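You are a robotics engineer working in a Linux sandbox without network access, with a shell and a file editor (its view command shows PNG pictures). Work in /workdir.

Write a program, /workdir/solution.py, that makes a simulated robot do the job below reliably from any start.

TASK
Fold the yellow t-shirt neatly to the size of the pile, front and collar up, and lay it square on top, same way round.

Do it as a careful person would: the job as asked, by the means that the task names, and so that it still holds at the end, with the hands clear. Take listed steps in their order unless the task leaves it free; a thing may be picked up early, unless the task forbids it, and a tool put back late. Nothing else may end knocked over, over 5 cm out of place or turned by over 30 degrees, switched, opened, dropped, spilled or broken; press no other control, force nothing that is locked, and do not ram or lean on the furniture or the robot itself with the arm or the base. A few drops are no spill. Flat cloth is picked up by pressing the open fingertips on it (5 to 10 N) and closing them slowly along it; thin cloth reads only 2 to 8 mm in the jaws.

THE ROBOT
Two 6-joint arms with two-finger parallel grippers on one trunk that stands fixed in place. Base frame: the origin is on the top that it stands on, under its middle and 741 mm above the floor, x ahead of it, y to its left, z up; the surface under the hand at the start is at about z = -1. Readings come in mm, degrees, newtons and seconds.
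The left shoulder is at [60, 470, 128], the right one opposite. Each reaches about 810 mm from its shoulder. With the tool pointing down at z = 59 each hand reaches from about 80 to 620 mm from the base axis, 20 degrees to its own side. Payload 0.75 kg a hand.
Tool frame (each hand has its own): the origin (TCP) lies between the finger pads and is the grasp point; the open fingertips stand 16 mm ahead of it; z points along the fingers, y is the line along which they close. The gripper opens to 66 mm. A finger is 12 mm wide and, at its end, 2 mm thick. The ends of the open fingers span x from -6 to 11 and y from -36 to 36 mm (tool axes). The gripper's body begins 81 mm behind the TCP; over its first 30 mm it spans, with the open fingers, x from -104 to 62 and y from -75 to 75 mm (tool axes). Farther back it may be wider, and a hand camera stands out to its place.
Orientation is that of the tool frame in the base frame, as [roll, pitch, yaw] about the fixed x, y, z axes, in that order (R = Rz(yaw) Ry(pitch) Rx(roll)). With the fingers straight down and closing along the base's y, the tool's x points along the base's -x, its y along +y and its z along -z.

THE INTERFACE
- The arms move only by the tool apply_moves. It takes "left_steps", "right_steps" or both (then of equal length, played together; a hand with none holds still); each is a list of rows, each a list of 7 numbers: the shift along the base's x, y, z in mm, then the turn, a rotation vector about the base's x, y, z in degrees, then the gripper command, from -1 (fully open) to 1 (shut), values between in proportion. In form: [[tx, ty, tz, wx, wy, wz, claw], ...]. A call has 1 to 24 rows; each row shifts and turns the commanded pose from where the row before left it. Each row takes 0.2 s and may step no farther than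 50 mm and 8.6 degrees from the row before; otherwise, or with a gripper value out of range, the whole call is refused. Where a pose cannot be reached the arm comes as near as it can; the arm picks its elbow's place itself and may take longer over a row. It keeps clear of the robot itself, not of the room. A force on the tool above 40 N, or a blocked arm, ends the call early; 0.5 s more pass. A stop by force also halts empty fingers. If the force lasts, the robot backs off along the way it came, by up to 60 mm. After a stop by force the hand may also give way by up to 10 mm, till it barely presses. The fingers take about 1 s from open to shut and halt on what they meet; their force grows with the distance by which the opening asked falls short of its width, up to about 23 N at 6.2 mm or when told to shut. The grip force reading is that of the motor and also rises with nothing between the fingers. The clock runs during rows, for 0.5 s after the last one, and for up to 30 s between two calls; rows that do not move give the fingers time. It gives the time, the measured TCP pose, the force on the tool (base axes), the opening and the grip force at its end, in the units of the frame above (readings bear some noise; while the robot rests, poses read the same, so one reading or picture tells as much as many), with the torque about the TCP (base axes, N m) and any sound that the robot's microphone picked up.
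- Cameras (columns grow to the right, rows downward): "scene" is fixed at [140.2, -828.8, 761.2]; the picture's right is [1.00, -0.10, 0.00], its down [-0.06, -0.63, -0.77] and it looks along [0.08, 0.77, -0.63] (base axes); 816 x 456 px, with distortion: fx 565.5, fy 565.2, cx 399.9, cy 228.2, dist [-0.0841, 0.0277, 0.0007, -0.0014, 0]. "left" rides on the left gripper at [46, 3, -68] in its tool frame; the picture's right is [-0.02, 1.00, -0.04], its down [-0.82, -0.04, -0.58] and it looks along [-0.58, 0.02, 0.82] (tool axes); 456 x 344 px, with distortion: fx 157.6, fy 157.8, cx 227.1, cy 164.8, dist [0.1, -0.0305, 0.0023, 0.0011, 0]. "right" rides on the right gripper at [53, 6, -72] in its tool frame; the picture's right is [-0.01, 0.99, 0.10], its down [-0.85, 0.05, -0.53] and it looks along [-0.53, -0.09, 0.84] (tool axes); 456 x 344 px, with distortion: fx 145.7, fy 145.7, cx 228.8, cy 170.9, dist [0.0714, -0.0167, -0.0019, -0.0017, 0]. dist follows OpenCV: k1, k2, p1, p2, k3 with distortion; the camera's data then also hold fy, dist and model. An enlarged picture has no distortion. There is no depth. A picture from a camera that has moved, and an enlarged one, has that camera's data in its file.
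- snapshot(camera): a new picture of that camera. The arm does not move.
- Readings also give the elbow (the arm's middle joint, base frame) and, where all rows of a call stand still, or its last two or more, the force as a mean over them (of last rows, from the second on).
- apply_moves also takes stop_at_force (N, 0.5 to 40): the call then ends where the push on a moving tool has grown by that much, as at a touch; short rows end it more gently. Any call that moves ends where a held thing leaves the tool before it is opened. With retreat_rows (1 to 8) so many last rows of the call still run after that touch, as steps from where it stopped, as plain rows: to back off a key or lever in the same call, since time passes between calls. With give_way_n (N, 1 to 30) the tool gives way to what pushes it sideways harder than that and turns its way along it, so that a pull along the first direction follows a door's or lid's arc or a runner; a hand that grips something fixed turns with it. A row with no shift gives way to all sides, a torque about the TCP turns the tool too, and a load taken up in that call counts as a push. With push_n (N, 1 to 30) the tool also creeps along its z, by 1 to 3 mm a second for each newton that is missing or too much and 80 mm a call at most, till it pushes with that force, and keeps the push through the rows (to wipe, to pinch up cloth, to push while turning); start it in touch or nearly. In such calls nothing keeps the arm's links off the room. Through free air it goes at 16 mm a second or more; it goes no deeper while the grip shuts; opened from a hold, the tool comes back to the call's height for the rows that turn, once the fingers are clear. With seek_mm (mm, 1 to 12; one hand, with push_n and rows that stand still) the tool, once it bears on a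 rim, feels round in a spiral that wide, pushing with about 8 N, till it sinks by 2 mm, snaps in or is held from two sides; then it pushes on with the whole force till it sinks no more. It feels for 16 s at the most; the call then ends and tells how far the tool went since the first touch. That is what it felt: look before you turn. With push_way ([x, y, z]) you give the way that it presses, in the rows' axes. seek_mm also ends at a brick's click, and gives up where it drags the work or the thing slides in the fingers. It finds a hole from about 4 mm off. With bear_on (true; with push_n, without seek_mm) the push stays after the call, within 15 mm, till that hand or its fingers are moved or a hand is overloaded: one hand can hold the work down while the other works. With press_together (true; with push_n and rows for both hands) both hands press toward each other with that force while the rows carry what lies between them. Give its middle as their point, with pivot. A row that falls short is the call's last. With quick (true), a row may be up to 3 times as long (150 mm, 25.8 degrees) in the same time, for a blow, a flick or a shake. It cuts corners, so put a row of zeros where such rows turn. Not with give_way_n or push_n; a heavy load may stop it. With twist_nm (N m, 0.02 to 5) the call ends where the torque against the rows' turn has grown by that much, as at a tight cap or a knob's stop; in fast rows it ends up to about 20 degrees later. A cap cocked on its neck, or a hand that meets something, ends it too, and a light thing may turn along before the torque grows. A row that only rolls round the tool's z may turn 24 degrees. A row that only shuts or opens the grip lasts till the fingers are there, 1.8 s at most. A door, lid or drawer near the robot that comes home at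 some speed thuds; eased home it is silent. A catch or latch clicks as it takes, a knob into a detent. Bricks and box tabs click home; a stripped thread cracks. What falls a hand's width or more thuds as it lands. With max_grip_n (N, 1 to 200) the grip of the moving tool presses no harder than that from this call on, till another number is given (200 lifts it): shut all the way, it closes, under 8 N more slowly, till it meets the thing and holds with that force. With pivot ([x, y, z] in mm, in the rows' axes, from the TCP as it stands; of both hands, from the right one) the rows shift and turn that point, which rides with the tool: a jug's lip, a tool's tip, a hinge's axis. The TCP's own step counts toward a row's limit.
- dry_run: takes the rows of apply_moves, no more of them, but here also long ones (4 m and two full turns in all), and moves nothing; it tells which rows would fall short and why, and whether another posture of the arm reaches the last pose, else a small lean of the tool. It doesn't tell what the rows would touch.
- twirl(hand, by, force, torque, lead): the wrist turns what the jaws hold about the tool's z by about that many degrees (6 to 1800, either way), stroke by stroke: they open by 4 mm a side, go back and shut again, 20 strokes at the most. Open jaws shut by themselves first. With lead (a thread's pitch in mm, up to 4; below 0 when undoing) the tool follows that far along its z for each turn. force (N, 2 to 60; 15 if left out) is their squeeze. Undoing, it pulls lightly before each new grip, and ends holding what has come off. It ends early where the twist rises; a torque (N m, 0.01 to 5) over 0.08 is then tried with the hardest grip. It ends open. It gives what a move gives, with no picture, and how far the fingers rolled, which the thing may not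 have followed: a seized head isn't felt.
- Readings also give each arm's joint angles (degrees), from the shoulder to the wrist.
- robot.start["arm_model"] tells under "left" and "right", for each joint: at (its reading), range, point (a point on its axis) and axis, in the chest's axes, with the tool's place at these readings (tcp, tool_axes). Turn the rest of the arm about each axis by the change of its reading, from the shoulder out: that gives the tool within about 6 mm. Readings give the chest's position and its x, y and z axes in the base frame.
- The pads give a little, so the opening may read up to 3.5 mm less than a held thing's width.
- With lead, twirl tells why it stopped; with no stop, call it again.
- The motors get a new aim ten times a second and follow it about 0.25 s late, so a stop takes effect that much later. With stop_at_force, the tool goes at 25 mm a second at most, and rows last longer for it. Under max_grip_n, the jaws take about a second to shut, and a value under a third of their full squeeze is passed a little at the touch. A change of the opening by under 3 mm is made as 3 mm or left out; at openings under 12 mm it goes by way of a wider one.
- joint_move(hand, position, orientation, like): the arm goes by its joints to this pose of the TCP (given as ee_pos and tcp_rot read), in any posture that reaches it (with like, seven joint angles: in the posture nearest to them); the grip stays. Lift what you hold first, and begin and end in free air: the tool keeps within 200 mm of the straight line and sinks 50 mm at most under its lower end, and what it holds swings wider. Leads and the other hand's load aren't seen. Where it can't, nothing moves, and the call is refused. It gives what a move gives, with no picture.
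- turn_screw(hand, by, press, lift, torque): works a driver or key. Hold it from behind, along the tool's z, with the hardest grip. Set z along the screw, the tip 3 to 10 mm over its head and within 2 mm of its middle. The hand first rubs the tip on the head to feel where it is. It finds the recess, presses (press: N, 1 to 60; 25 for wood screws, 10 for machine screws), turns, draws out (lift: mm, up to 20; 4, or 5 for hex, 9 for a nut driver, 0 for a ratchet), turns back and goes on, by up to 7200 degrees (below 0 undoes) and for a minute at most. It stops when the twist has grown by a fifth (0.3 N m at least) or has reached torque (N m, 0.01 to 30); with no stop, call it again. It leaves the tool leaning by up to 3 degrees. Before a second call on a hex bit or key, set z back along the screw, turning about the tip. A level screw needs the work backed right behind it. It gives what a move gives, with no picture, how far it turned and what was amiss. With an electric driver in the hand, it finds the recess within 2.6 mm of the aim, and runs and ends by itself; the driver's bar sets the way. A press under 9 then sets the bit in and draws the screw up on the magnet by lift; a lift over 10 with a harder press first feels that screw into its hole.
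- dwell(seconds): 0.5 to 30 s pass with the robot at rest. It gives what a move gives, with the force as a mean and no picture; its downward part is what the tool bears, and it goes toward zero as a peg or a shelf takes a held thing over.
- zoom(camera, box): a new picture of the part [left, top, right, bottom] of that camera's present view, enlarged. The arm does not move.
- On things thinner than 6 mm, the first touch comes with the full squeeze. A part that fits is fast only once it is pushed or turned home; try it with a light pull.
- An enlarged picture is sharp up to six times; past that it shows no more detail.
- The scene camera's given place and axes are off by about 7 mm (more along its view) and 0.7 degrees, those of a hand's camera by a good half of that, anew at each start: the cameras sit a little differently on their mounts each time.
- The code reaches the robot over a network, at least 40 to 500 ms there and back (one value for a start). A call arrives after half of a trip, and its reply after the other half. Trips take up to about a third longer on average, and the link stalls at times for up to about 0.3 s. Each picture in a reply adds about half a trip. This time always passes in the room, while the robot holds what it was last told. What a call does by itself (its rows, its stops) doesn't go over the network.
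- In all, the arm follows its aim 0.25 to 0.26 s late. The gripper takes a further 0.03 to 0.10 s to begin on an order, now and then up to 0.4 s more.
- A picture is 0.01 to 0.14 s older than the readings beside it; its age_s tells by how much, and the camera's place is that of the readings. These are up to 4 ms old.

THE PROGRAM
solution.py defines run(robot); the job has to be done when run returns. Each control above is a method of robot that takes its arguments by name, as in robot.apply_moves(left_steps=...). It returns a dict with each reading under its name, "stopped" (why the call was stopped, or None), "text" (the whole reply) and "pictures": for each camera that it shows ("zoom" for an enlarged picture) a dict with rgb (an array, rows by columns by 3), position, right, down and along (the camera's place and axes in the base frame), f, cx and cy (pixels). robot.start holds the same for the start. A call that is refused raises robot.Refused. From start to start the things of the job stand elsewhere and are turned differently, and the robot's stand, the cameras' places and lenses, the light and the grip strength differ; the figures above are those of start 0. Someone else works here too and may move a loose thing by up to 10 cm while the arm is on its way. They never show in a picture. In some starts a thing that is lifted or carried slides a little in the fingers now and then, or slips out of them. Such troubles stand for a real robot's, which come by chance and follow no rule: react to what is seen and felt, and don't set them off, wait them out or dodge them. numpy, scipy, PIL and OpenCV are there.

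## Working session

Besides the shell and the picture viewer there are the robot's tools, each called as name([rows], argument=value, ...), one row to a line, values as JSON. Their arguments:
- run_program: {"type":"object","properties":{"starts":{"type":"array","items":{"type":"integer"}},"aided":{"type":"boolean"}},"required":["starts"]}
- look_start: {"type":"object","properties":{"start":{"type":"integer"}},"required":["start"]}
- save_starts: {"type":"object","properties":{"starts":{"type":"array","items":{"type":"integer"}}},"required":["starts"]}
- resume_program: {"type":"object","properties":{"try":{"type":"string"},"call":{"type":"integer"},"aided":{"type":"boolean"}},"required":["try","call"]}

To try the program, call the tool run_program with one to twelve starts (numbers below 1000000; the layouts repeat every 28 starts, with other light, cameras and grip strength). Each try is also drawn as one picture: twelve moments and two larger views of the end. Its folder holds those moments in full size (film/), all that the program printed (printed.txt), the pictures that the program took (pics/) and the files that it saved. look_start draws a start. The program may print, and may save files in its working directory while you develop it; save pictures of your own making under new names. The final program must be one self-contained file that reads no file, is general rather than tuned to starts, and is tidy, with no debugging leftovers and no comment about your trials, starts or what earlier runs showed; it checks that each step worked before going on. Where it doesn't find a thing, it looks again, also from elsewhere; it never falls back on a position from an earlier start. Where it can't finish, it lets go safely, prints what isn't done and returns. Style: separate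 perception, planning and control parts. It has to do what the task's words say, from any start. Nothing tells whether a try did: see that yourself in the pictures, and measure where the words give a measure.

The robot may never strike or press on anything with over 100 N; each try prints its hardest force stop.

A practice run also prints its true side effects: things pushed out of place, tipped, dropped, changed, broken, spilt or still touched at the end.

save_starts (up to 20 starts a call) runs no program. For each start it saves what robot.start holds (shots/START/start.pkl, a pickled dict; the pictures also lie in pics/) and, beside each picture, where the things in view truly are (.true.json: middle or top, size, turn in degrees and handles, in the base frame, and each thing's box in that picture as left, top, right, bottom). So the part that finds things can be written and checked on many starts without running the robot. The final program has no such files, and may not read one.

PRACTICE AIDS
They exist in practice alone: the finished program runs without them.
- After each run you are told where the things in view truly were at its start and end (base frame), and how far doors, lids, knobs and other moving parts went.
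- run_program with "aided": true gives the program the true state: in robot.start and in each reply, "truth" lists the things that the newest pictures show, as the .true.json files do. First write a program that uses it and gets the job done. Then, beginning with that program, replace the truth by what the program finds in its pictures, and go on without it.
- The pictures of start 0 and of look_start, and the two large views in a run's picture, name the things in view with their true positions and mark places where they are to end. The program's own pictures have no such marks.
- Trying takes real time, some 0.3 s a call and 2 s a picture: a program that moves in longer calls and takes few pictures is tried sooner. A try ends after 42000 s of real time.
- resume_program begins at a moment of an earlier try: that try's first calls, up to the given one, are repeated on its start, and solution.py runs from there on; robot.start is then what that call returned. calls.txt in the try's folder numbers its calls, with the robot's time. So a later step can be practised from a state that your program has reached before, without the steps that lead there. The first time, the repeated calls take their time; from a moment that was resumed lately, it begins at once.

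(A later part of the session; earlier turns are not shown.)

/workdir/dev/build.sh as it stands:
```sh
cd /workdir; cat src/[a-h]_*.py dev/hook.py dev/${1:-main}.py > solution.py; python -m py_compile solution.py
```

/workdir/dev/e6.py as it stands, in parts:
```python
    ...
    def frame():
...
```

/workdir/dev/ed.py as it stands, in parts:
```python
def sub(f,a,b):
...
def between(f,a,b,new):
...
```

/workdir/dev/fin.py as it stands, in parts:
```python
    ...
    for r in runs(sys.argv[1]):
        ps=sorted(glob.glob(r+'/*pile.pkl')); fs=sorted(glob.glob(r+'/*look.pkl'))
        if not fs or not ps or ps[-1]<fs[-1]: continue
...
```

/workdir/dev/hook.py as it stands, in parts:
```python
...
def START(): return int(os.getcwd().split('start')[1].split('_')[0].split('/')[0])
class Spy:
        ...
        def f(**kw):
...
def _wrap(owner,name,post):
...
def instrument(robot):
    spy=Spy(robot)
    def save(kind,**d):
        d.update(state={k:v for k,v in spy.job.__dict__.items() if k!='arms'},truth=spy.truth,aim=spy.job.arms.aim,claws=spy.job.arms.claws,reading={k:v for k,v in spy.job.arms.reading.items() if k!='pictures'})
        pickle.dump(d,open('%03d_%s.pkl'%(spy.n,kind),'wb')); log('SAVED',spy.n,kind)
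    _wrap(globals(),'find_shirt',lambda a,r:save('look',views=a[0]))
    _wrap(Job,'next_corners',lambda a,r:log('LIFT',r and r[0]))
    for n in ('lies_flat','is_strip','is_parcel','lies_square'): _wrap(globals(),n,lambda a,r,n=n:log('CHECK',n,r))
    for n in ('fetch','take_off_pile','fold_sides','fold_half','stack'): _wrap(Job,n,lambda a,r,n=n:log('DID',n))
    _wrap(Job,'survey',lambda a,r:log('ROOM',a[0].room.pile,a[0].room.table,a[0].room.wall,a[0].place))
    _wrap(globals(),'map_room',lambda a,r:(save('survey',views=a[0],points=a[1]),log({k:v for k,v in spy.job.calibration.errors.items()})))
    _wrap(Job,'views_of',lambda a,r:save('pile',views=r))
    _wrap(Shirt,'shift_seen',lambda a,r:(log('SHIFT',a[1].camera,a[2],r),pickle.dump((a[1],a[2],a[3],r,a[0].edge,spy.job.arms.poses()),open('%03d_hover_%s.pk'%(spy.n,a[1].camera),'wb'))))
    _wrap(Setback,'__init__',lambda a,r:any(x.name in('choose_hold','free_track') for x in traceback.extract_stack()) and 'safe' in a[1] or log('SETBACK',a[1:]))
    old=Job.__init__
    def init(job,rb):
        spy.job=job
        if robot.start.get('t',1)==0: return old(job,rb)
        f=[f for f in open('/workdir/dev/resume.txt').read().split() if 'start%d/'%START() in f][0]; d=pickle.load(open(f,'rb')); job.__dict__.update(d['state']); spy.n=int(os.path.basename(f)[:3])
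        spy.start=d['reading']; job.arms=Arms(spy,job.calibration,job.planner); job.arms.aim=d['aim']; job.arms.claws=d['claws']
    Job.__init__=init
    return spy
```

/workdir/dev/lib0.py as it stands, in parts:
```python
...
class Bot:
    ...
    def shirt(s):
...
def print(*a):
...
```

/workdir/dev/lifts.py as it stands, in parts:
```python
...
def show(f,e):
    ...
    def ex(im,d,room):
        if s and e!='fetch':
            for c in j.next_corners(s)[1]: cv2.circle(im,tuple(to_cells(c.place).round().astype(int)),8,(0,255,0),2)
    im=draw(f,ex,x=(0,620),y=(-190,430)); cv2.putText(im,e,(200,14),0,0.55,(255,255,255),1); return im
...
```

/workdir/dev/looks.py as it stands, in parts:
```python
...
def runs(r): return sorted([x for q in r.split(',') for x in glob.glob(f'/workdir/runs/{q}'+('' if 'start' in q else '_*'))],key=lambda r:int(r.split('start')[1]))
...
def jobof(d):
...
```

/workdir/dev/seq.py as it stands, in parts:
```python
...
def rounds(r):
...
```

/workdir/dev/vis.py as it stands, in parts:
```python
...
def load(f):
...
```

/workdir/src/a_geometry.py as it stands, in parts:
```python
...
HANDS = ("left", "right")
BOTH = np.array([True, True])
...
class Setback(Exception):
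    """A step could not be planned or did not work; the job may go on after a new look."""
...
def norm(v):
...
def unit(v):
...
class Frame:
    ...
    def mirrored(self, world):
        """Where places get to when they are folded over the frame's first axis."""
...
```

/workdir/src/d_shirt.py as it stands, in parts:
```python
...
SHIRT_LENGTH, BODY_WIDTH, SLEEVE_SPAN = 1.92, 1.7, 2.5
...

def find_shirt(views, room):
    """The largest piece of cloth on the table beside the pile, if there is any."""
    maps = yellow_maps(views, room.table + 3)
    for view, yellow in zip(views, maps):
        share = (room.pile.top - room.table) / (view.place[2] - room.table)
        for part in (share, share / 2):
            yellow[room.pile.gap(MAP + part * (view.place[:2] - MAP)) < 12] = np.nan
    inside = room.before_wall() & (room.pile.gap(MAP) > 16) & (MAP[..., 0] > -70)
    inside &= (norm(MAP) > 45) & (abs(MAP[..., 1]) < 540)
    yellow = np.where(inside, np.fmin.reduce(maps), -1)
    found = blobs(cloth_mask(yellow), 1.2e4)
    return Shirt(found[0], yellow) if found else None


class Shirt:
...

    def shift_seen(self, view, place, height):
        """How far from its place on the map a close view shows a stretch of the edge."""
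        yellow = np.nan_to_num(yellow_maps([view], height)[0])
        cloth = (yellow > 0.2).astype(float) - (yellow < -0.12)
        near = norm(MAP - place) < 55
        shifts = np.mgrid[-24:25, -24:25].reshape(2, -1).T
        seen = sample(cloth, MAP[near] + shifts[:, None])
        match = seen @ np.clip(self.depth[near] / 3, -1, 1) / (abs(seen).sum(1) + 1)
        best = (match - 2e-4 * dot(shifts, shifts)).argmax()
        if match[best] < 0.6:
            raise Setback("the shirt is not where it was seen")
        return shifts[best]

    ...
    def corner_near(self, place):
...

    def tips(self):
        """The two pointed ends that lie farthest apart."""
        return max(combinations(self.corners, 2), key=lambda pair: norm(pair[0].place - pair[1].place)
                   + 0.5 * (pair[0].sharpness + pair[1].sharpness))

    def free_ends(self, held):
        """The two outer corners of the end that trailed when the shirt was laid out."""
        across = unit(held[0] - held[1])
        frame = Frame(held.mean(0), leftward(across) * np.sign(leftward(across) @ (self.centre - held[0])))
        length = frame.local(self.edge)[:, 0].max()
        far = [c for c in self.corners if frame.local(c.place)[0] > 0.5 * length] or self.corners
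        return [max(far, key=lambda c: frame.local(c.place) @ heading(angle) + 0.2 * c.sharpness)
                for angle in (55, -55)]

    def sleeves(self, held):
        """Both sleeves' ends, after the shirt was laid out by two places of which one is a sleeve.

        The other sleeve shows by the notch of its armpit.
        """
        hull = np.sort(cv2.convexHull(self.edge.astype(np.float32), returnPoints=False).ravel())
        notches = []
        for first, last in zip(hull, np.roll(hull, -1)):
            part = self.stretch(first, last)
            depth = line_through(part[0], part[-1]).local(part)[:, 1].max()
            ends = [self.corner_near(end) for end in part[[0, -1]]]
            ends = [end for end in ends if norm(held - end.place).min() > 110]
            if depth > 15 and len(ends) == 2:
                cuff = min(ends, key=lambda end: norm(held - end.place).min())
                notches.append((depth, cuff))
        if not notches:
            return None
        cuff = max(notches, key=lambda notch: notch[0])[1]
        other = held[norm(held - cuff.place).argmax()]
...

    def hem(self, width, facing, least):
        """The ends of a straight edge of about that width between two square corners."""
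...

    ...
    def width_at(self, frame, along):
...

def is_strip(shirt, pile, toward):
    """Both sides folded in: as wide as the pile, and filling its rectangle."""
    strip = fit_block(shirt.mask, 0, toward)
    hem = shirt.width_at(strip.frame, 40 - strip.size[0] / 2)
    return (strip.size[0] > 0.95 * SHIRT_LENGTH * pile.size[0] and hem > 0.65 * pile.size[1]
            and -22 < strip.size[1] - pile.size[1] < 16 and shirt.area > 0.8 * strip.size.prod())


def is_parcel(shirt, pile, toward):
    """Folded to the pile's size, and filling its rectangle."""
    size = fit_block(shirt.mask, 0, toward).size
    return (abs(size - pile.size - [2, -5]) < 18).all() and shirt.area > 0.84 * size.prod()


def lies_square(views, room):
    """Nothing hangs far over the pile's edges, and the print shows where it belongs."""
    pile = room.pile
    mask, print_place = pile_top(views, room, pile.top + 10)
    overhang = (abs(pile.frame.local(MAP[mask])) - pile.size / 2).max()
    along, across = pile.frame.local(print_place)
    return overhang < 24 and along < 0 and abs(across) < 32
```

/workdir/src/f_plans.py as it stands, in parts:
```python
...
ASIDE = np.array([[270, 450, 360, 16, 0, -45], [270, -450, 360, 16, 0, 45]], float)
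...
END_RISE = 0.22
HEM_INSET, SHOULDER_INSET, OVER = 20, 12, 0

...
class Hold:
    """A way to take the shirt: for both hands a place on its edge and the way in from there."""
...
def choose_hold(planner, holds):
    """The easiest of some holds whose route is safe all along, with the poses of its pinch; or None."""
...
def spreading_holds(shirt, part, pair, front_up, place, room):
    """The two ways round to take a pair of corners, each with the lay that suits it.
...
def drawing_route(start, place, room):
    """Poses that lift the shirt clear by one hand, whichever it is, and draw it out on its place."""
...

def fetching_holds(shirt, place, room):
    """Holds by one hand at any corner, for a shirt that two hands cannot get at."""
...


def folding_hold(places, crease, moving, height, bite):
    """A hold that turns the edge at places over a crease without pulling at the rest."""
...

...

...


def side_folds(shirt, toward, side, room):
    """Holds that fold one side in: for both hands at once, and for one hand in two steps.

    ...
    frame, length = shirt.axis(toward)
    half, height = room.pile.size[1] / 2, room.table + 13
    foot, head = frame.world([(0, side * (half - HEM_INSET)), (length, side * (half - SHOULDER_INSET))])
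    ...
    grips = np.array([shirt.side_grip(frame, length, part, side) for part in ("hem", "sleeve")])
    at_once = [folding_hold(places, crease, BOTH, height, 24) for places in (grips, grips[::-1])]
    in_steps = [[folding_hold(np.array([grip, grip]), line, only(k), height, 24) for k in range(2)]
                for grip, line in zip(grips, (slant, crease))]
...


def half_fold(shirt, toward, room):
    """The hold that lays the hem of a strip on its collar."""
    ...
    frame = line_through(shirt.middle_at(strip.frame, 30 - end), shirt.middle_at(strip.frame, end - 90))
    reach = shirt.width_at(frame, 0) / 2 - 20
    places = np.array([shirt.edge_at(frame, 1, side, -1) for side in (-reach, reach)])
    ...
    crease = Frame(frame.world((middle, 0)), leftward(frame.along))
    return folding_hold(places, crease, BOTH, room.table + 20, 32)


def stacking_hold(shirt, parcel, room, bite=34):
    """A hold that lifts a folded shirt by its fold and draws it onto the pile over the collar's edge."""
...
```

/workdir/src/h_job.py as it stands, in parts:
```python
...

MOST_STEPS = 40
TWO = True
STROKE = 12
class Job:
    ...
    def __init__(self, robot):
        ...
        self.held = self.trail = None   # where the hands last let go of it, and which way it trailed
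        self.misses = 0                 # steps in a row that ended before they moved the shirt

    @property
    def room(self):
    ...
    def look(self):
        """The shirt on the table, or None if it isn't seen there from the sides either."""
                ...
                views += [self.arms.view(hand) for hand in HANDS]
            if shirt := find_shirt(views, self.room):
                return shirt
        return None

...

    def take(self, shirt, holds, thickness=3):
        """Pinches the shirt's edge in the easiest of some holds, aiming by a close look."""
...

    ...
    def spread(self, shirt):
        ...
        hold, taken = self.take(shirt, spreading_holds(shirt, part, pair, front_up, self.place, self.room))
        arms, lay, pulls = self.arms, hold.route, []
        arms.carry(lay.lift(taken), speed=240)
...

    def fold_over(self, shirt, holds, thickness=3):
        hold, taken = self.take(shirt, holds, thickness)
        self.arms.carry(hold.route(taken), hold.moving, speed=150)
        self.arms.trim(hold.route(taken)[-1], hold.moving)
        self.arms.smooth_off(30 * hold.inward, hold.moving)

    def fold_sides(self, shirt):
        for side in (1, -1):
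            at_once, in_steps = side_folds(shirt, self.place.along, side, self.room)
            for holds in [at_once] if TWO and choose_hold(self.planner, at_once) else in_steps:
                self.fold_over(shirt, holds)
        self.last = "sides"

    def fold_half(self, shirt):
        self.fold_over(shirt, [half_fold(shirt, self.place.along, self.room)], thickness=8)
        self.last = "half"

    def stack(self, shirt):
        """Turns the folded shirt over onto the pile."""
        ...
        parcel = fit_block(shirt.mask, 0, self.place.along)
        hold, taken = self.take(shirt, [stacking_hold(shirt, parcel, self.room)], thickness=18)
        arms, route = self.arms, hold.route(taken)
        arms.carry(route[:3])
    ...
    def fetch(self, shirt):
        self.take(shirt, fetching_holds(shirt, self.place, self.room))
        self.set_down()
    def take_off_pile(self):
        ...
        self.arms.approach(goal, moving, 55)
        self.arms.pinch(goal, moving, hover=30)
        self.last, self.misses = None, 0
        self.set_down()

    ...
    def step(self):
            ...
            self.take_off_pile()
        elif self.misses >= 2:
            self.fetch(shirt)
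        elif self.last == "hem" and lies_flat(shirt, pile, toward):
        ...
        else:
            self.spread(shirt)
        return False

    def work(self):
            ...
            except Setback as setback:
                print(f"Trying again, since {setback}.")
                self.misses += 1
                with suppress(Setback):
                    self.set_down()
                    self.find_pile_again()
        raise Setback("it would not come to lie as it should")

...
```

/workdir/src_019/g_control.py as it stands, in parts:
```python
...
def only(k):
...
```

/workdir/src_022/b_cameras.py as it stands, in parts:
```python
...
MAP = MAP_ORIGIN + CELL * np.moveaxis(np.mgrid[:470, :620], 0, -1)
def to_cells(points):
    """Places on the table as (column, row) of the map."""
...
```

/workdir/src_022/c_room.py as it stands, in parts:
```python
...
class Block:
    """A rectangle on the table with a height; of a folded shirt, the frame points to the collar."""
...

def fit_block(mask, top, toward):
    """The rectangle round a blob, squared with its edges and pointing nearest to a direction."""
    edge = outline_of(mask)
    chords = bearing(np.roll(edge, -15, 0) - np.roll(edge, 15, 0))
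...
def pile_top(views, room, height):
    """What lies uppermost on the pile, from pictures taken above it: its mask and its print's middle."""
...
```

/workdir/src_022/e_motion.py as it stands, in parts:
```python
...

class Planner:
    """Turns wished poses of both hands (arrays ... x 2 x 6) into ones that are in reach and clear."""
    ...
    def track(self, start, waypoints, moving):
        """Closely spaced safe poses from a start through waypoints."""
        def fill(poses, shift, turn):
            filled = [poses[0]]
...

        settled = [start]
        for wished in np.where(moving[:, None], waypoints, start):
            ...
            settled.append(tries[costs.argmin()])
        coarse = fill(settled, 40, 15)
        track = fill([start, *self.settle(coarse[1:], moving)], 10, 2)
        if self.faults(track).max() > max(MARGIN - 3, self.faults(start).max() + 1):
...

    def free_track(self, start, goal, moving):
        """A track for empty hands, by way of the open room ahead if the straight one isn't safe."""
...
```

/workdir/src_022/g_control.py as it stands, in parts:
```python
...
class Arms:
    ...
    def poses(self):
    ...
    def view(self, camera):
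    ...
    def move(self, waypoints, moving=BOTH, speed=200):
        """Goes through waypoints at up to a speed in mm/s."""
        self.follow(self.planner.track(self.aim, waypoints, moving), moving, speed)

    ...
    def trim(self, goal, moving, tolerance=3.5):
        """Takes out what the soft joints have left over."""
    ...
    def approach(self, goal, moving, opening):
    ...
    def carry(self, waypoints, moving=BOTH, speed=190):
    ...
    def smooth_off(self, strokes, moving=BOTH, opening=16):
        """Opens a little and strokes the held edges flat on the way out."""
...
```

```bash
cd /workdir/dev; python - <<'E'
from ed import *
# planner
between('src/e_motion.py','        def fill(poses','        settled = [start]','')
sub('src/e_motion.py','''class Planner:''','''def filled(poses, shift, turn):
    """Poses with others put between them, so that no step is longer than a shift or a turn."""
    result = [poses[0]]
    for a, b in zip(poses, poses[1:]):
        count = max(norm((b - a)[:, :3]).max() / shift, norm((b - a)[:, 3:]).max() / turn)
        result += list(np.linspace(a, b, int(count) + 2)[1:])
    return np.array(result)


class Planner:''')
sub('src/e_motion.py','coarse = fill(','coarse = filled(')
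sub('src/e_motion.py','track = fill(','track = filled(')
sub('src/e_motion.py','''    def free_track(''','''    def patient_track(self, start, waypoints, moving):
        """A track that feels its way in short steps if long ones lead astray."""
        with suppress(Setback):
            return self.track(start, waypoints, moving)
        return self.track(start, filled([start, *waypoints], 20, 10)[1:], moving)

    def free_track(''')
sub('src/g_control.py','self.planner.track(self.aim, waypoints','self.planner.patient_track(self.aim, waypoints')
# folds relative to the contact height
between('src/f_plans.py','def folding_hold(','def side_folds(','''def folding_hold(places, crease, moving, rise, bite):
    """A hold that turns the edge at places over a crease without pulling at the rest."""
    targets = crease.mirrored(places)
    way = unit(targets - places)

    def route(taken):
        travel = targets - (bite - 8) * way - taken[:, :2]
        return [np.c_[taken[:, :2] + part * travel,
                      taken[:, 2] + rise + ARC * min(part, 1 - part) * norm(travel),
                      (1 - part) * taken[:, 3:5] - 25 * part * way, taken[:, 5]]
                for part in (0.06, 0.25, 0.45, 0.6, 0.8, 1)]

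    return Hold(places, way, bite, route, moving)


''')
sub('src/f_plans.py','half, height = room.pile.size[1] / 2, room.table + 13','half = room.pile.size[1] / 2')
sub('src/f_plans.py','BOTH, height, 24','BOTH, RISE, 24')
sub('src/f_plans.py','only(k), height, 24','only(k), RISE, 24')
sub('src/f_plans.py','BOTH, room.table + 20, 32','BOTH, RISE + 6, 32')
sub('src/f_plans.py','reach = shirt.width_at(frame, 0) / 2 - 20','reach = np.clip(shirt.width_at(frame, 0) / 2 - 20, 46, 58)')
sub('src/f_plans.py','HEM_INSET, SHOULDER_INSET, OVER = 20, 12, 0','HEM_INSET, SHOULDER_INSET, OVER = 18, 14, 0\nRISE, ARC = 12, 0.85')
between('src/f_plans.py','def fetching_holds(','def folding_hold(','''def fetching_holds(shirt, place, room, tried):
    """Holds by one hand at any corner, from which the shirt hangs free and falls open."""
    return [Hold(np.array([corner.place] * 2), np.array([corner.inward] * 2), 30,
                 lambda taken: drawing_route(taken, place, room), only(k),
                 200 * sum(norm(corner.place - spot) < 40 for spot in tried)
                 - 0.3 * (corner.sharpness + corner.place @ place.along))
            for corner in shirt.corners for k in range(2)]


''')
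# perception
sub('src/d_shirt.py','def shift_seen(self, view, place, height):','def shift_seen(self, view, place, height, least):')
sub('src/d_shirt.py','if match[best] < 0.6:','if match[best] < least:')
between('src/d_shirt.py','    def tips(self)','    def free_ends','''    def tips(self):
        """Pairs of pointed ends, those that lie farthest apart first."""
        return sorted(combinations(self.corners, 2), reverse=True,
                      key=lambda pair: span(pair) + 0.5 * (pair[0].sharpness + pair[1].sharpness))

''')
sub('src/d_shirt.py','''def find_shirt(''','''def span(pair):
    return norm(pair[0].place - pair[1].place)


def find_shirt(''')
between('src/d_shirt.py','        if not notches:','    def hem(','''        return self.with_held(max(notches, key=lambda notch: notch[0])[1], held) if notches else None

    def with_held(self, corner, held):
        """A corner, paired with the farther of those by which the shirt was laid out."""
        other = held[norm(held - corner.place).argmax()]
        return corner, self.corner_near(other + 20 * unit(other - self.centre))

''')
between('src/d_shirt.py','def is_strip(',None,'''def is_strip(shirt, pile, toward):
    """Both sides folded in: about as wide as the pile, and filling its rectangle."""
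    strip = fit_block(shirt.mask, 0, toward)
    hem = shirt.width_at(strip.frame, 40 - strip.size[0] / 2)
    return (strip.size[0] > 0.95 * SHIRT_LENGTH * pile.size[0] and hem > 0.6 * pile.size[1]
            and -28 < strip.size[1] - pile.size[1] < 14 and shirt.area > 0.78 * strip.size.prod())


def is_parcel(shirt, pile, toward):
    """Folded to about the pile's size, and filling its rectangle."""
    size = fit_block(shirt.mask, 0, toward).size
    return (abs(size - pile.size - [0, -8]) < 21).all() and shirt.area > 0.8 * size.prod()


def lies_square(views, room):
    """Nothing hangs far over the pile's edges, and the print shows where it belongs."""
    pile = room.pile
    mask, print_place = pile_top(views, room, pile.top + 15)
    local = pile.frame.local(MAP[mask])
    overhang = np.array([local.max(0), -local.min(0)]) - pile.size / 2
    along, across = pile.frame.local(print_place)
    return overhang.max() < 26 and overhang.sum(0).max() < 36 and along < 0 and abs(across) < 45
''')
sub('src/c_room.py','''

def fit_block(''','''
    def loaded(self):
        """The room that it may take up with a shirt on it."""
        return Block(self.frame, self.size + 40, self.top + 40)


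def fit_block(''')
# job
sub('src/h_job.py','''        self.misses = 0                 # steps in a row that ended before they moved the shirt
''','''        self.misses = 0                 # steps in a row that ended before they moved the shirt
        self.tried = []                 # the places at which they went for it
''')
sub('src/h_job.py','''            if shirt := find_shirt(views, self.room):
                return shirt
''','''            if find_shirt(views, replace(self.room, pile=self.room.pile.loaded())):
                return find_shirt(views, self.room)
''')
between('src/h_job.py','    def take(self','        arms, lay, pulls','''    def take(self, shirt, choice, thickness=3):
        """Pinches the shirt's edge in a chosen hold, aiming by a close look."""
        if choice is None:
            raise Setback("the hands cannot get at the shirt there")
        arms, (hold, goal) = self.arms, choice
        self.tried += list(hold.places[hold.moving])
        if not hold.moving.all():
            arms.travel(ASIDE, ~hold.moving)
        arms.approach(goal, hold.moving, hold.opening)
        for k in np.flatnonzero(hold.moving):
            shift = shirt.shift_seen(arms.view(HANDS[k]), goal[k, :2], self.room.table + 0.6 * thickness,
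                                     least=0.6 - 0.3 * self.misses)
            goal[k, :2] += shift if thickness < 8 else hold.inward[k] * (shift @ hold.inward[k])
        self.pinch(goal, hold.moving, hover=9 + thickness)
        goal[hold.moving, 2] = arms.poses()[hold.moving, 2]
        return hold, goal

    def pinch(self, goal, moving, hover):
        self.arms.pinch(goal, moving, hover)
        self.last, self.misses, self.tried = None, 0, []

    def next_corners(self, shirt):
        """Parts and corners by which to lift the shirt next, the most promising first."""
        width = BODY_WIDTH * self.room.pile.size[1]
        if self.last in LIFTS:
            ends = shirt.free_ends(self.held)
            if self.last in ("hem", "ends") and (pair := shirt.hem(width, -self.trail, 0.58)):
                if self.last == "ends" and not shirt.printed:
                    yield "hem", pair
                yield "sleeves", ends
            yield "hem", shirt.hem(width, self.trail, 0.45 if self.last == "sleeves" else 0.7)
            yield "sleeves", shirt.sleeves(self.held)
            yield "ends", ends
            yield "sleeves", shirt.with_held(max(ends, key=lambda end: end.place @ self.trail), self.held)
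        for pair in shirt.tips()[:4]:
            yield "tips", pair

    def choose_lift(self, shirt):
        front_up = shirt.printed or self.last == "sleeves"
        for part, pair in self.next_corners(shirt):
            if pair and span(pair) > 140:
                holds = spreading_holds(shirt, part, pair, front_up, self.place, self.room)
                if choice := choose_hold(self.planner, holds):
                    return part, choice
        return None, None

    def spread(self, shirt):
        """Lifts the shirt by two corners, draws the hands apart till it is taut and lays it out."""
        part, choice = self.choose_lift(shirt)
        hold, taken = self.take(shirt, choice)
''')
between('src/h_job.py','    def fold_over(','    def stack(','''    def fold_over(self, shirt, holds, thickness=3):
        hold, taken = self.take(shirt, choose_hold(self.planner, holds), thickness)
        self.arms.carry(hold.route(taken), hold.moving, speed=150)
        self.arms.trim(hold.route(taken)[-1], hold.moving, tolerance=5)
        self.arms.smooth_off(FOLD_STROKE * hold.inward, hold.moving)

    def fold_sides(self, shirt):
        for side in (1, -1):
            at_once, in_steps = side_folds(shirt, self.place.along, side, self.room)
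            for holds in [at_once] if TWO and choose_hold(self.planner, at_once) else in_steps:
                self.fold_over(shirt, holds)
        self.last = "sides"

    def fold_half(self, shirt):
        self.fold_over(shirt, [half_fold(shirt, self.place.along, self.room)], thickness=8)
        self.last = "half"

''')
sub('src/h_job.py','''        hold, taken = self.take(shirt, [stacking_hold(shirt, parcel, self.room)], thickness=18)
''','''        choice = choose_hold(self.planner, [stacking_hold(shirt, parcel, self.room)])
        hold, taken = self.take(shirt, choice, thickness=18)
''')
sub('src/h_job.py','''        self.take(shirt, fetching_holds(shirt, self.place, self.room))''','''        """Starts afresh with a shirt that is badly folded or that two hands cannot get at."""
        self.take(shirt, choose_hold(self.planner, fetching_holds(shirt, self.place, self.room, self.tried)))''')
sub('src/h_job.py','''        self.arms.pinch(goal, moving, hover=30)
        self.last, self.misses = None, 0
''','''        self.pinch(goal, moving, hover=30)
''')
sub('src/h_job.py','''        elif self.misses >= 2:
            self.fetch(shirt)''','''        elif self.misses >= 3:
            self.fetch(shirt)''')
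sub('src/h_job.py','''        else:
            self.spread(shirt)''','''        elif self.last in ("sides", "half"):
            self.fetch(shirt)
        else:
            self.spread(shirt)''')
sub('src/h_job.py','''                print(f"Trying again, since {setback}.")
                self.misses += 1
''','''                self.misses += 1
                if self.misses > MOST_MISSES:
                    raise
                print(f"Trying again, since {setback}.")
''')
sub('src/h_job.py','MOST_STEPS = 40\n','MOST_STEPS, MOST_MISSES = 40, 7\nLIFTS = ("tips", "ends", "sleeves", "hem")\nFOLD_STROKE = 25\n')
sub('dev/hook.py',"_wrap(Job,'next_corners',","_wrap(Job,'choose_lift',")
sub('dev/hook.py',"('choose_hold','free_track')","('choose_hold','free_track','patient_track')")
sub('dev/lifts.py',"for c in j.next_corners(s)[1]: cv2.circle(im,tuple(to_cells(c.place)","for c in (j.choose_lift(s)[1] or [Hold([],0,0,0,0)])[0].places: cv2.circle(im,tuple(to_cells(c)")
E
python lifts.py 022_start6,022_start16,022_start18 3:15 12 160
```

```text
(no output)
```

View /workdir/pics/m.png

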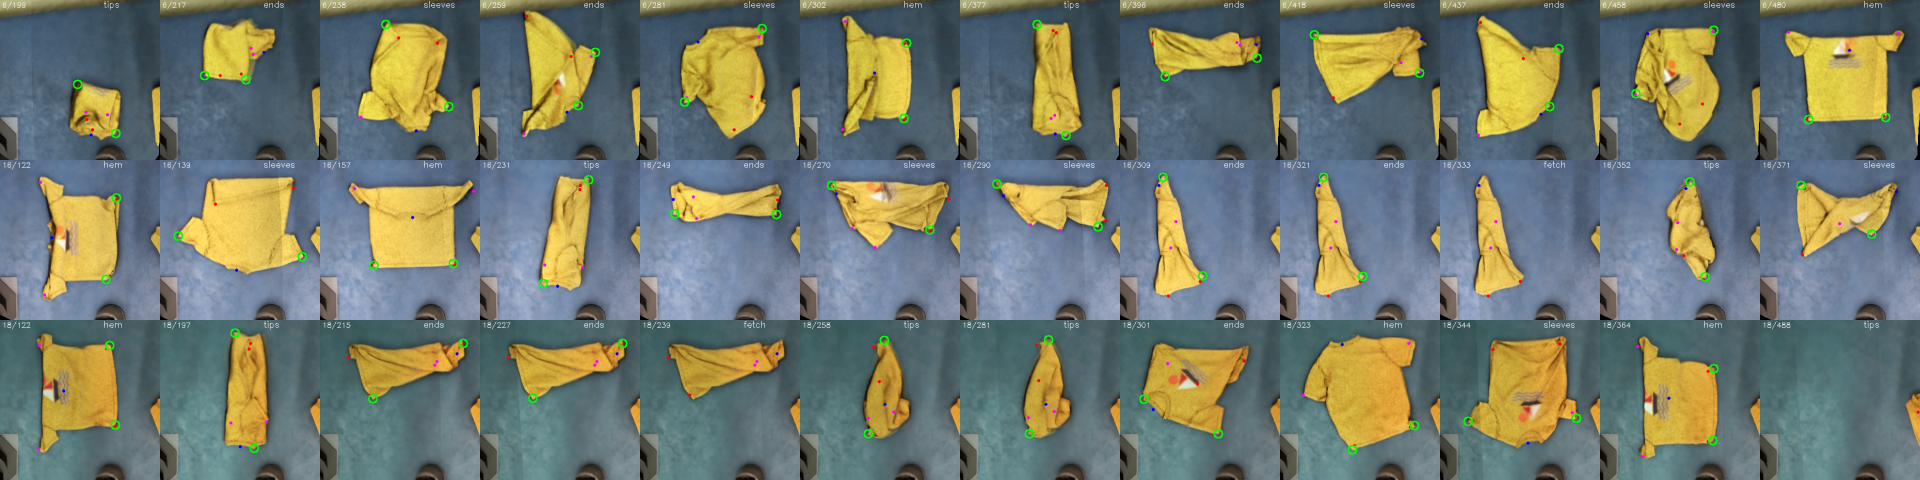

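```bash
cd /workdir/dev; cat > main.py <<'E'
_run=run
def run(robot):
    global MOST_STEPS,TWO,FOLD_STROKE,OVER
    MOST_STEPS=11; st=START()
    TWO=st in (31,33,37,39,43,48,49)
    if st in (31,32,37,38,43,47): FOLD_STROKE=8
    if st in (31,35,39,47): OVER=12
    spy=instrument(robot)
    for n in ('is_strip','is_parcel','lies_square'): globals()[n]=lambda *a,f=globals()[n]:f(*a) or True
    _run(spy)
E
sh build.sh; python - <<'E'
from seq import *
for r in runs('022'):
    fs=list(rounds(r))[0]; d=pickle.load(open(fs[2],'rb')); j=jobof(d); s=find_shirt(d['views'],j.room)
    c=choose_hold(j.planner,[half_fold(s,j.place.along,j.room)]); o=[is_strip(s,j.room.pile,j.place.along),c and j.planner.track(c[1],c[0].route(c[1]),BOTH)[-1].ravel().round()]
    if len(fs)>3:
        d=pickle.load(open(fs[3],'rb')); s=find_shirt(d['views'],j.room); o+=[bool(find_shirt(d['views'],replace(j.room,pile=j.room.pile.loaded()))),is_parcel(s,j.room.pile,j.place.along),bool(choose_hold(j.planner,[stacking_hold(s,fit_block(s.mask,0,j.place.along),j.room)]))]
    d=pickle.load(open(sorted(glob.glob(r+'/*look.pkl'))[0],'rb')); s=find_shirt(d['views'],replace(j.room,pile=j.room.pile.loaded()))
    print(r[-7:],s and s.area,*o)
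E
```

```text
_start0 32236.0 True [ 139.  166.   17.   22.  -22. -131.  139.   73.   17.   18.   18.   85.] True True True
_start1 34428.0 True [149. 128.  13.  19. -26. -87. 146.  26.  13.  12.  31.  89.] True True True
_start2 34704.0 True [125. 219.  13.   7. -20.  73. 116. 128.  13.  14.  25.  76.] True True True
_start6 32892.0 True [114. 103.  15.  26. -25. -60. 126.  11.  15.   9.  30.  83.] True True True
_start8 32788.0 True [149. 138.  14.  -7. -22. -79. 149.  41.  14.  17.   9.  99.] True False False
start13 31744.0 True [111. 191.  14.   0. -25. -61. 112. 100.  14.  19.  14.  87.] True True True
start14 32328.0 False [152. 206.  19.  11. -19.  68. 143. 114.  19.  17.  22.  68.]
start16 33448.0 True [ 156.  164.   16.   27.   -6. -126.  139.   73.   16.   11.   29.   86.]
start17 33952.0 True [119. 220.  18.  18. -35. -82. 104. 124.  18.  19.  22.  94.] True True True
start18 34088.0 True [144. 144.  19.  23. -32. -90. 149.  51.  19.  16.  27.  82.]
start23 33228.0 True [153. 181.  14.  -2. -21. -76. 146.  86.  14.  30.  11.  76.] True True True
start27 35480.0 True [113. 167.  10.  17. -32. -56. 124.  75.  10.  12.  22.  75.] True True True
```

run_program(starts=[31,32,33,35,37,38,39,40,43,47,48,49], aided=true)

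```text
start 31: the program ran to its end; ended at 320 s after 233 calls; force stops 0; side effects: none; picture: runs/024_start31/film.png
truly, at the start (base frame, mm): yellow t-shirt middle [155.0, 106.0, 16.0], its own corners (two of the hem, then the upper outer ends) [[174.0, 102.0, -9.0], [131.0, 154.0, -8.0], [104.0, 186.0, -4.0], [232.0, 44.0, -9.0]], the middle of its top edge [137.0, 220.0, -8.0], 24% lying open; price sign middle [438.0, -257.0, 42.0], turned -131.0 degrees; folded yellow t-shirt middle [192.0, -200.0, 42.0], turned -56.0 degrees; paper plates box middle [583.0, -788.0, 150.0], turned -81.0 degrees; picnic flask middle [268.0, -802.0, 76.0], turned -89.0 degrees; folded yellow t-shirt middle [201.0, -200.0, 21.0], turned -55.0 degrees; folded yellow t-shirt middle [193.0, -199.0, 0.0], turned -58.0 degrees; picnic beaker middle [173.0, -803.0, 31.0], turned -89.0 degrees
truly, at the end (base frame, mm): yellow t-shirt middle [175.0, -213.0, 68.0], its own corners (two of the hem, then the upper outer ends) [[217.0, -95.0, 63.0], [275.0, -213.0, 60.0], [193.0, -162.0, 73.0], [223.0, -219.0, 73.0]], the middle of its top edge [258.0, -155.0, 54.0], 26% lying open; folded yellow t-shirt middle [192.0, -206.0, 42.0], turned -60.0 degrees; price sign middle [438.0, -257.0, 42.0], turned -131.0 degrees; folded yellow t-shirt middle [202.0, -202.0, 21.0], turned -56.0 degrees
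Trying again, since the fingers did not catch the cloth.
The t-shirt is folded and lies on the pile.

start 32: the program ran to its end; ended at 371 s after 228 calls; force stops 0; side effects: none; picture: runs/024_start32/film.png
truly, at the start (base frame, mm): yellow t-shirt middle [239.0, 80.0, 17.0], its own corners (two of the hem, then the upper outer ends) [[253.0, 68.0, -8.0], [241.0, 134.0, -8.0], [233.0, 175.0, -4.0], [275.0, -12.0, -8.0]], the middle of its top edge [279.0, 188.0, -8.0], 24% lying open; folded yellow t-shirt middle [203.0, -224.0, 43.0], turned -76.0 degrees; folded yellow t-shirt middle [213.0, -226.0, 22.0], turned -75.0 degrees; folded yellow t-shirt middle [207.0, -220.0, 1.0], turned -78.0 degrees
truly, at the end (base frame, mm): yellow t-shirt middle [183.0, -224.0, 70.0], its own corners (two of the hem, then the upper outer ends) [[223.0, -143.0, 69.0], [226.0, -258.0, 71.0], [207.0, -141.0, 73.0], [253.0, -265.0, 75.0]], the middle of its top edge [298.0, -194.0, 55.0], 25% lying open; folded yellow t-shirt middle [203.0, -226.0, 43.0], turned -76.0 degrees; price sign middle [497.0, -449.0, 42.0], turned -106.0 degrees; folded yellow t-shirt middle [214.0, -227.0, 22.0], turned -75.0 degrees; folded yellow t-shirt middle [207.0, -221.0, 1.0], turned -78.0 degrees
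The t-shirt is folded and lies on the pile.

start 33: the program ran to its end; ended at 302 s after 203 calls; force stops 0; side effects: none; picture: runs/024_start33/film.png
truly, at the start (base frame, mm): yellow t-shirt middle [143.0, 124.0, 20.0], its own corners (two of the hem, then the upper outer ends) [[161.0, 119.0, -5.0], [122.0, 173.0, -5.0], [97.0, 207.0, -1.0], [215.0, 56.0, -5.0]], the middle of its top edge [132.0, 238.0, -4.0], 24% lying open; price sign middle [402.0, -281.0, 46.0], turned -89.0 degrees; folded yellow t-shirt middle [158.0, -221.0, 46.0], turned -82.0 degrees; folded yellow t-shirt middle [170.0, -216.0, 25.0], turned -81.0 degrees; paper plates box middle [503.0, -834.0, 154.0], turned -83.0 degrees; folded yellow t-shirt middle [164.0, -212.0, 4.0], turned -84.0 degrees; picnic flask middle [188.0, -839.0, 80.0], turned -91.0 degrees
truly, at the end (base frame, mm): yellow t-shirt middle [144.0, -232.0, 70.0], its own corners (two of the hem, then the upper outer ends) [[227.0, -154.0, 71.0], [234.0, -269.0, 72.0], [183.0, -199.0, 78.0], [185.0, -292.0, 70.0]], the middle of its top edge [260.0, -254.0, 62.0], 26% lying open; price sign middle [402.0, -281.0, 46.0], turned -89.0 degrees; folded yellow t-shirt middle [158.0, -221.0, 46.0], turned -82.0 degrees; folded yellow t-shirt middle [170.0, -216.0, 25.0], turned -81.0 degrees
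The t-shirt is folded and lies on the pile.

start 35: the program ran to its end; ended at 328 s after 215 calls; force stops 0; side effects: none; picture: runs/024_start35/film.png
truly, at the start (base frame, mm): yellow t-shirt middle [204.0, 181.0, 22.0], its own corners (two of the hem, then the upper outer ends) [[223.0, 180.0, -2.0], [173.0, 225.0, -2.0], [141.0, 252.0, 2.0], [289.0, 131.0, -3.0]], the middle of its top edge [169.0, 290.0, -2.0], 24% lying open; price sign middle [485.0, -336.0, 48.0], turned -102.0 degrees; paper plates box middle [516.0, -834.0, 156.0], turned -88.0 degrees; folded yellow t-shirt middle [121.0, -223.0, 48.0], turned -127.0 degrees; folded yellow t-shirt middle [126.0, -226.0, 27.0], turned -125.0 degrees; picnic flask middle [202.0, -809.0, 82.0], turned -96.0 degrees; folded yellow t-shirt middle [124.0, -219.0, 6.0], turned -128.0 degrees
truly, at the end (base frame, mm): yellow t-shirt middle [107.0, -211.0, 74.0], its own corners (two of the hem, then the upper outer ends) [[194.0, -199.0, 72.0], [133.0, -299.0, 74.0], [163.0, -250.0, 88.0], [118.0, -280.0, 80.0]], the middle of its top edge [217.0, -265.0, 60.0], 29% lying open; price sign middle [485.0, -336.0, 48.0], turned -102.0 degrees; folded yellow t-shirt middle [121.0, -223.0, 48.0], turned -126.0 degrees; folded yellow t-shirt middle [126.0, -226.0, 27.0], turned -125.0 degrees
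The t-shirt is folded and lies on the pile.

start 37: the program ran to its end; ended at 278 s after 202 calls; force stops 0; side effects: none; picture: runs/024_start37/film.png
truly, at the start (base frame, mm): yellow t-shirt middle [215.0, 191.0, 21.0], its own corners (two of the hem, then the upper outer ends) [[233.0, 186.0, -3.0], [195.0, 241.0, -3.0], [171.0, 275.0, 1.0], [286.0, 122.0, -4.0]], the middle of its top edge [206.0, 305.0, -3.0], 24% lying open; price sign middle [468.0, -354.0, 47.0], turned -115.0 degrees; paper plates box middle [550.0, -808.0, 156.0], turned -84.0 degrees; picnic flask middle [235.0, -808.0, 82.0], turned -92.0 degrees; folded yellow t-shirt middle [114.0, -218.0, 48.0], turned -86.0 degrees; folded yellow t-shirt middle [127.0, -213.0, 26.0], turned -85.0 degrees; folded yellow t-shirt middle [121.0, -211.0, 6.0], turned -87.0 degrees
truly, at the end (base frame, mm): yellow t-shirt middle [106.0, -217.0, 75.0], its own corners (two of the hem, then the upper outer ends) [[189.0, -136.0, 66.0], [171.0, -242.0, 73.0], [149.0, -211.0, 78.0], [152.0, -286.0, 75.0]], the middle of its top edge [228.0, -237.0, 59.0], 26% lying open; price sign middle [468.0, -354.0, 47.0], turned -115.0 degrees; folded yellow t-shirt middle [114.0, -218.0, 48.0], turned -86.0 degrees; folded yellow t-shirt middle [127.0, -213.0, 26.0], turned -85.0 degrees
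The t-shirt is folded and lies on the pile.

start 38: the program ran to its end; ended at 321 s after 231 calls; force stops 0; side effects: none; picture: runs/024_start38/film.png
truly, at the start (base frame, mm): yellow t-shirt middle [188.0, 55.0, 23.0], its own corners (two of the hem, then the upper outer ends) [[206.0, 49.0, -1.0], [169.0, 105.0, -1.0], [146.0, 140.0, 3.0], [258.0, -15.0, -2.0]], the middle of its top edge [182.0, 170.0, -1.0], 24% lying open; folded yellow t-shirt middle [149.0, -265.0, 49.0], turned -101.0 degrees; folded yellow t-shirt middle [158.0, -275.0, 28.0], turned -100.0 degrees; folded yellow t-shirt middle [153.0, -267.0, 7.0], turned -103.0 degrees; price sign middle [450.0, -372.0, 49.0], turned -68.0 degrees
truly, at the end (base frame, mm): yellow t-shirt middle [135.0, -279.0, 75.0], its own corners (two of the hem, then the upper outer ends) [[194.0, -230.0, 74.0], [195.0, -364.0, 61.0], [194.0, -278.0, 76.0], [157.0, -346.0, 72.0]], the middle of its top edge [245.0, -318.0, 61.0], 25% lying open; folded yellow t-shirt middle [149.0, -265.0, 49.0], turned -101.0 degrees; price sign middle [450.0, -372.0, 49.0], turned -68.0 degrees; folded yellow t-shirt middle [158.0, -275.0, 28.0], turned -100.0 degrees; folded yellow t-shirt middle [153.0, -267.0, 7.0], turned -103.0 degrees
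The t-shirt is folded and lies on the pile.

start 39: the program ran to its end; ended at 327 s after 221 calls; force stops 0; side effects: none; picture: runs/024_start39/film.png
truly, at the start (base frame, mm): yellow t-shirt middle [227.0, 139.0, 19.0], its own corners (two of the hem, then the upper outer ends) [[242.0, 127.0, -6.0], [228.0, 193.0, -5.0], [218.0, 234.0, -1.0], [267.0, 49.0, -6.0]], the middle of its top edge [263.0, 249.0, -5.0], 24% lying open; price sign middle [456.0, -342.0, 45.0], turned -64.0 degrees; folded yellow t-shirt middle [226.0, -265.0, 45.0], turned -69.0 degrees; folded yellow t-shirt middle [235.0, -267.0, 24.0], turned -67.0 degrees; folded yellow t-shirt middle [228.0, -264.0, 3.0], turned -70.0 degrees; paper plates box middle [492.0, -821.0, 153.0], turned -88.0 degrees; picnic flask middle [178.0, -798.0, 79.0], turned -96.0 degrees
truly, at the end (base frame, mm): yellow t-shirt middle [217.0, -275.0, 71.0], its own corners (two of the hem, then the upper outer ends) [[256.0, -218.0, 68.0], [301.0, -313.0, 57.0], [243.0, -202.0, 83.0], [271.0, -327.0, 74.0]], the middle of its top edge [332.0, -228.0, 57.0], 27% lying open; folded yellow t-shirt middle [226.0, -265.0, 45.0], turned -69.0 degrees; folded yellow t-shirt middle [235.0, -267.0, 24.0], turned -67.0 degrees; price sign middle [456.0, -342.0, 45.0], turned -64.0 degrees; folded yellow t-shirt middle [228.0, -264.0, 3.0], turned -70.0 degrees
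The t-shirt is folded and lies on the pile.

start 40: the program ran to its end; ended at 417 s after 254 calls; force stops 0; side effects: none; picture: runs/024_start40/film.png
truly, at the start (base frame, mm): yellow t-shirt middle [101.0, 117.0, 17.0], its own corners (two of the hem, then the upper outer ends) [[116.0, 105.0, -7.0], [101.0, 170.0, -7.0], [91.0, 211.0, -3.0], [142.0, 27.0, -8.0]], the middle of its top edge [135.0, 227.0, -7.0], 24% lying open; price sign middle [529.0, -288.0, 43.0], turned -52.0 degrees; folded yellow t-shirt middle [212.0, -247.0, 44.0], turned -53.0 degrees; folded yellow t-shirt middle [221.0, -246.0, 22.0], turned -52.0 degrees; folded yellow t-shirt middle [213.0, -246.0, 2.0], turned -55.0 degrees; picnic flask middle [310.0, -813.0, 78.0], turned -86.0 degrees; paper plates box middle [623.0, -780.0, 152.0], turned -78.0 degrees
truly, at the end (base frame, mm): yellow t-shirt middle [202.0, -255.0, 73.0], its own corners (two of the hem, then the upper outer ends) [[205.0, -180.0, 66.0], [269.0, -311.0, 70.0], [221.0, -192.0, 74.0], [271.0, -271.0, 76.0]], the middle of its top edge [310.0, -197.0, 56.0], 26% lying open; folded yellow t-shirt middle [212.0, -247.0, 44.0], turned -53.0 degrees; folded yellow t-shirt middle [221.0, -246.0, 22.0], turned -52.0 degrees; folded yellow t-shirt middle [213.0, -246.0, 2.0], turned -55.0 degrees
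The t-shirt is folded and lies on the pile.

start 43: the program ran to its end; ended at 381 s after 226 calls; force stops 0; side effects: none; picture: runs/024_start43/film.png
truly, at the start (base frame, mm): yellow t-shirt middle [197.0, 92.0, 20.0], its own corners (two of the hem, then the upper outer ends) [[214.0, 83.0, -4.0], [188.0, 145.0, -4.0], [171.0, 184.0, 0.0], [253.0, 11.0, -4.0]], the middle of its top edge [212.0, 206.0, -4.0], 24% lying open; price sign middle [512.0, -214.0, 46.0], turned -53.0 degrees; folded yellow t-shirt middle [165.0, -234.0, 47.0], turned -96.0 degrees; folded yellow t-shirt middle [175.0, -243.0, 26.0], turned -95.0 degrees; picnic flask middle [295.0, -817.0, 81.0], turned -86.0 degrees; folded yellow t-shirt middle [169.0, -237.0, 5.0], turned -97.0 degrees; paper plates box middle [609.0, -785.0, 155.0], turned -78.0 degrees; picnic beaker middle [200.0, -823.0, 36.0], turned -86.0 degrees
truly, at the end (base frame, mm): yellow t-shirt middle [139.0, -231.0, 76.0], its own corners (two of the hem, then the upper outer ends) [[194.0, -175.0, 67.0], [205.0, -311.0, 62.0], [195.0, -176.0, 87.0], [182.0, -253.0, 88.0]], the middle of its top edge [258.0, -230.0, 59.0], 26% lying open; folded yellow t-shirt middle [165.0, -234.0, 47.0], turned -96.0 degrees; folded yellow t-shirt middle [175.0, -243.0, 26.0], turned -95.0 degrees; folded yellow t-shirt middle [169.0, -237.0, 5.0], turned -97.0 degrees
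The t-shirt is folded and lies on the pile.

start 47: the program ran to its end; ended at 339 s after 227 calls; force stops 0; side effects: none; picture: runs/024_start47/film.png
truly, at the start (base frame, mm): yellow t-shirt middle [207.0, 97.0, 18.0], its own corners (two of the hem, then the upper outer ends) [[225.0, 91.0, -7.0], [187.0, 146.0, -6.0], [162.0, 180.0, -2.0], [278.0, 29.0, -7.0]], the middle of its top edge [197.0, 211.0, -6.0], 24% lying open; price sign middle [497.0, -260.0, 44.0], turned -103.0 degrees; picnic flask middle [314.0, -775.0, 78.0], turned -87.0 degrees; paper plates box middle [629.0, -751.0, 152.0], turned -79.0 degrees; folded yellow t-shirt middle [129.0, -225.0, 44.0], turned -112.0 degrees; folded yellow t-shirt middle [136.0, -228.0, 23.0], turned -111.0 degrees; folded yellow t-shirt middle [132.0, -219.0, 2.0], turned -114.0 degrees
truly, at the end (base frame, mm): yellow t-shirt middle [121.0, -221.0, 73.0], its own corners (two of the hem, then the upper outer ends) [[195.0, -192.0, 56.0], [133.0, -305.0, 64.0], [183.0, -215.0, 80.0], [159.0, -276.0, 58.0]], the middle of its top edge [230.0, -274.0, 56.0], 28% lying open; folded yellow t-shirt middle [129.0, -225.0, 44.0], turned -112.0 degrees; folded yellow t-shirt middle [136.0, -228.0, 23.0], turned -111.0 degrees
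The t-shirt is folded and lies on the pile.

start 48: the program ran to its end; ended at 287 s after 203 calls; force stops 0; side effects: none; picture: runs/024_start48/film.png
truly, at the start (base frame, mm): yellow t-shirt middle [246.0, 130.0, 22.0], its own corners (two of the hem, then the upper outer ends) [[260.0, 117.0, -3.0], [250.0, 183.0, -3.0], [242.0, 225.0, 1.0], [281.0, 37.0, -3.0]], the middle of its top edge [288.0, 237.0, -2.0], 24% lying open; folded yellow t-shirt middle [137.0, -238.0, 48.0], turned -83.0 degrees; folded yellow t-shirt middle [149.0, -234.0, 27.0], turned -82.0 degrees; folded yellow t-shirt middle [143.0, -229.0, 6.0], turned -85.0 degrees
truly, at the end (base frame, mm): yellow t-shirt middle [128.0, -253.0, 75.0], its own corners (two of the hem, then the upper outer ends) [[175.0, -154.0, 60.0], [192.0, -296.0, 60.0], [184.0, -205.0, 77.0], [169.0, -254.0, 67.0]], the middle of its top edge [262.0, -276.0, 58.0], 29% lying open; folded yellow t-shirt middle [137.0, -238.0, 48.0], turned -83.0 degrees; folded yellow t-shirt middle [149.0, -234.0, 27.0], turned -82.0 degrees; price sign middle [509.0, -329.0, 48.0], turned -53.0 degrees
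The t-shirt is folded and lies on the pile.

start 49: the program ran to its end; ended at 487 s after 279 calls; force stops 0; side effects: none; picture: runs/024_start49/film.png
truly, at the start (base frame, mm): yellow t-shirt middle [197.0, 35.0, 23.0], its own corners (two of the hem, then the upper outer ends) [[215.0, 29.0, -1.0], [177.0, 84.0, -1.0], [152.0, 118.0, 3.0], [269.0, -33.0, -2.0]], the middle of its top edge [187.0, 149.0, -1.0], 24% lying open; folded yellow t-shirt middle [174.0, -245.0, 50.0], turned -106.0 degrees; folded yellow t-shirt middle [182.0, -253.0, 28.0], turned -105.0 degrees; folded yellow t-shirt middle [178.0, -244.0, 8.0], turned -107.0 degrees; price sign middle [517.0, -423.0, 49.0], turned -54.0 degrees
truly, at the end (base frame, mm): yellow t-shirt middle [403.0, 145.0, 5.0], its own corners (two of the hem, then the upper outer ends) [[491.0, -44.0, 0.0], [297.0, -55.0, -1.0], [224.0, 268.0, -1.0], [368.0, 234.0, 13.0]], the middle of its top edge [433.0, 290.0, 19.0], 64% lying open; folded yellow t-shirt middle [176.0, -240.0, 50.0], turned -108.0 degrees; folded yellow t-shirt middle [184.0, -249.0, 28.0], turned -107.0 degrees; price sign middle [517.0, -423.0, 49.0], turned -54.0 degrees; folded yellow t-shirt middle [178.0, -245.0, 8.0], turned -107.0 degrees
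Trying again, since no print shows on the pile.
Trying again, since no print shows on the pile.
Not done: the t-shirt does not lie neatly folded on the pile, since it would not come to lie as it should.
```

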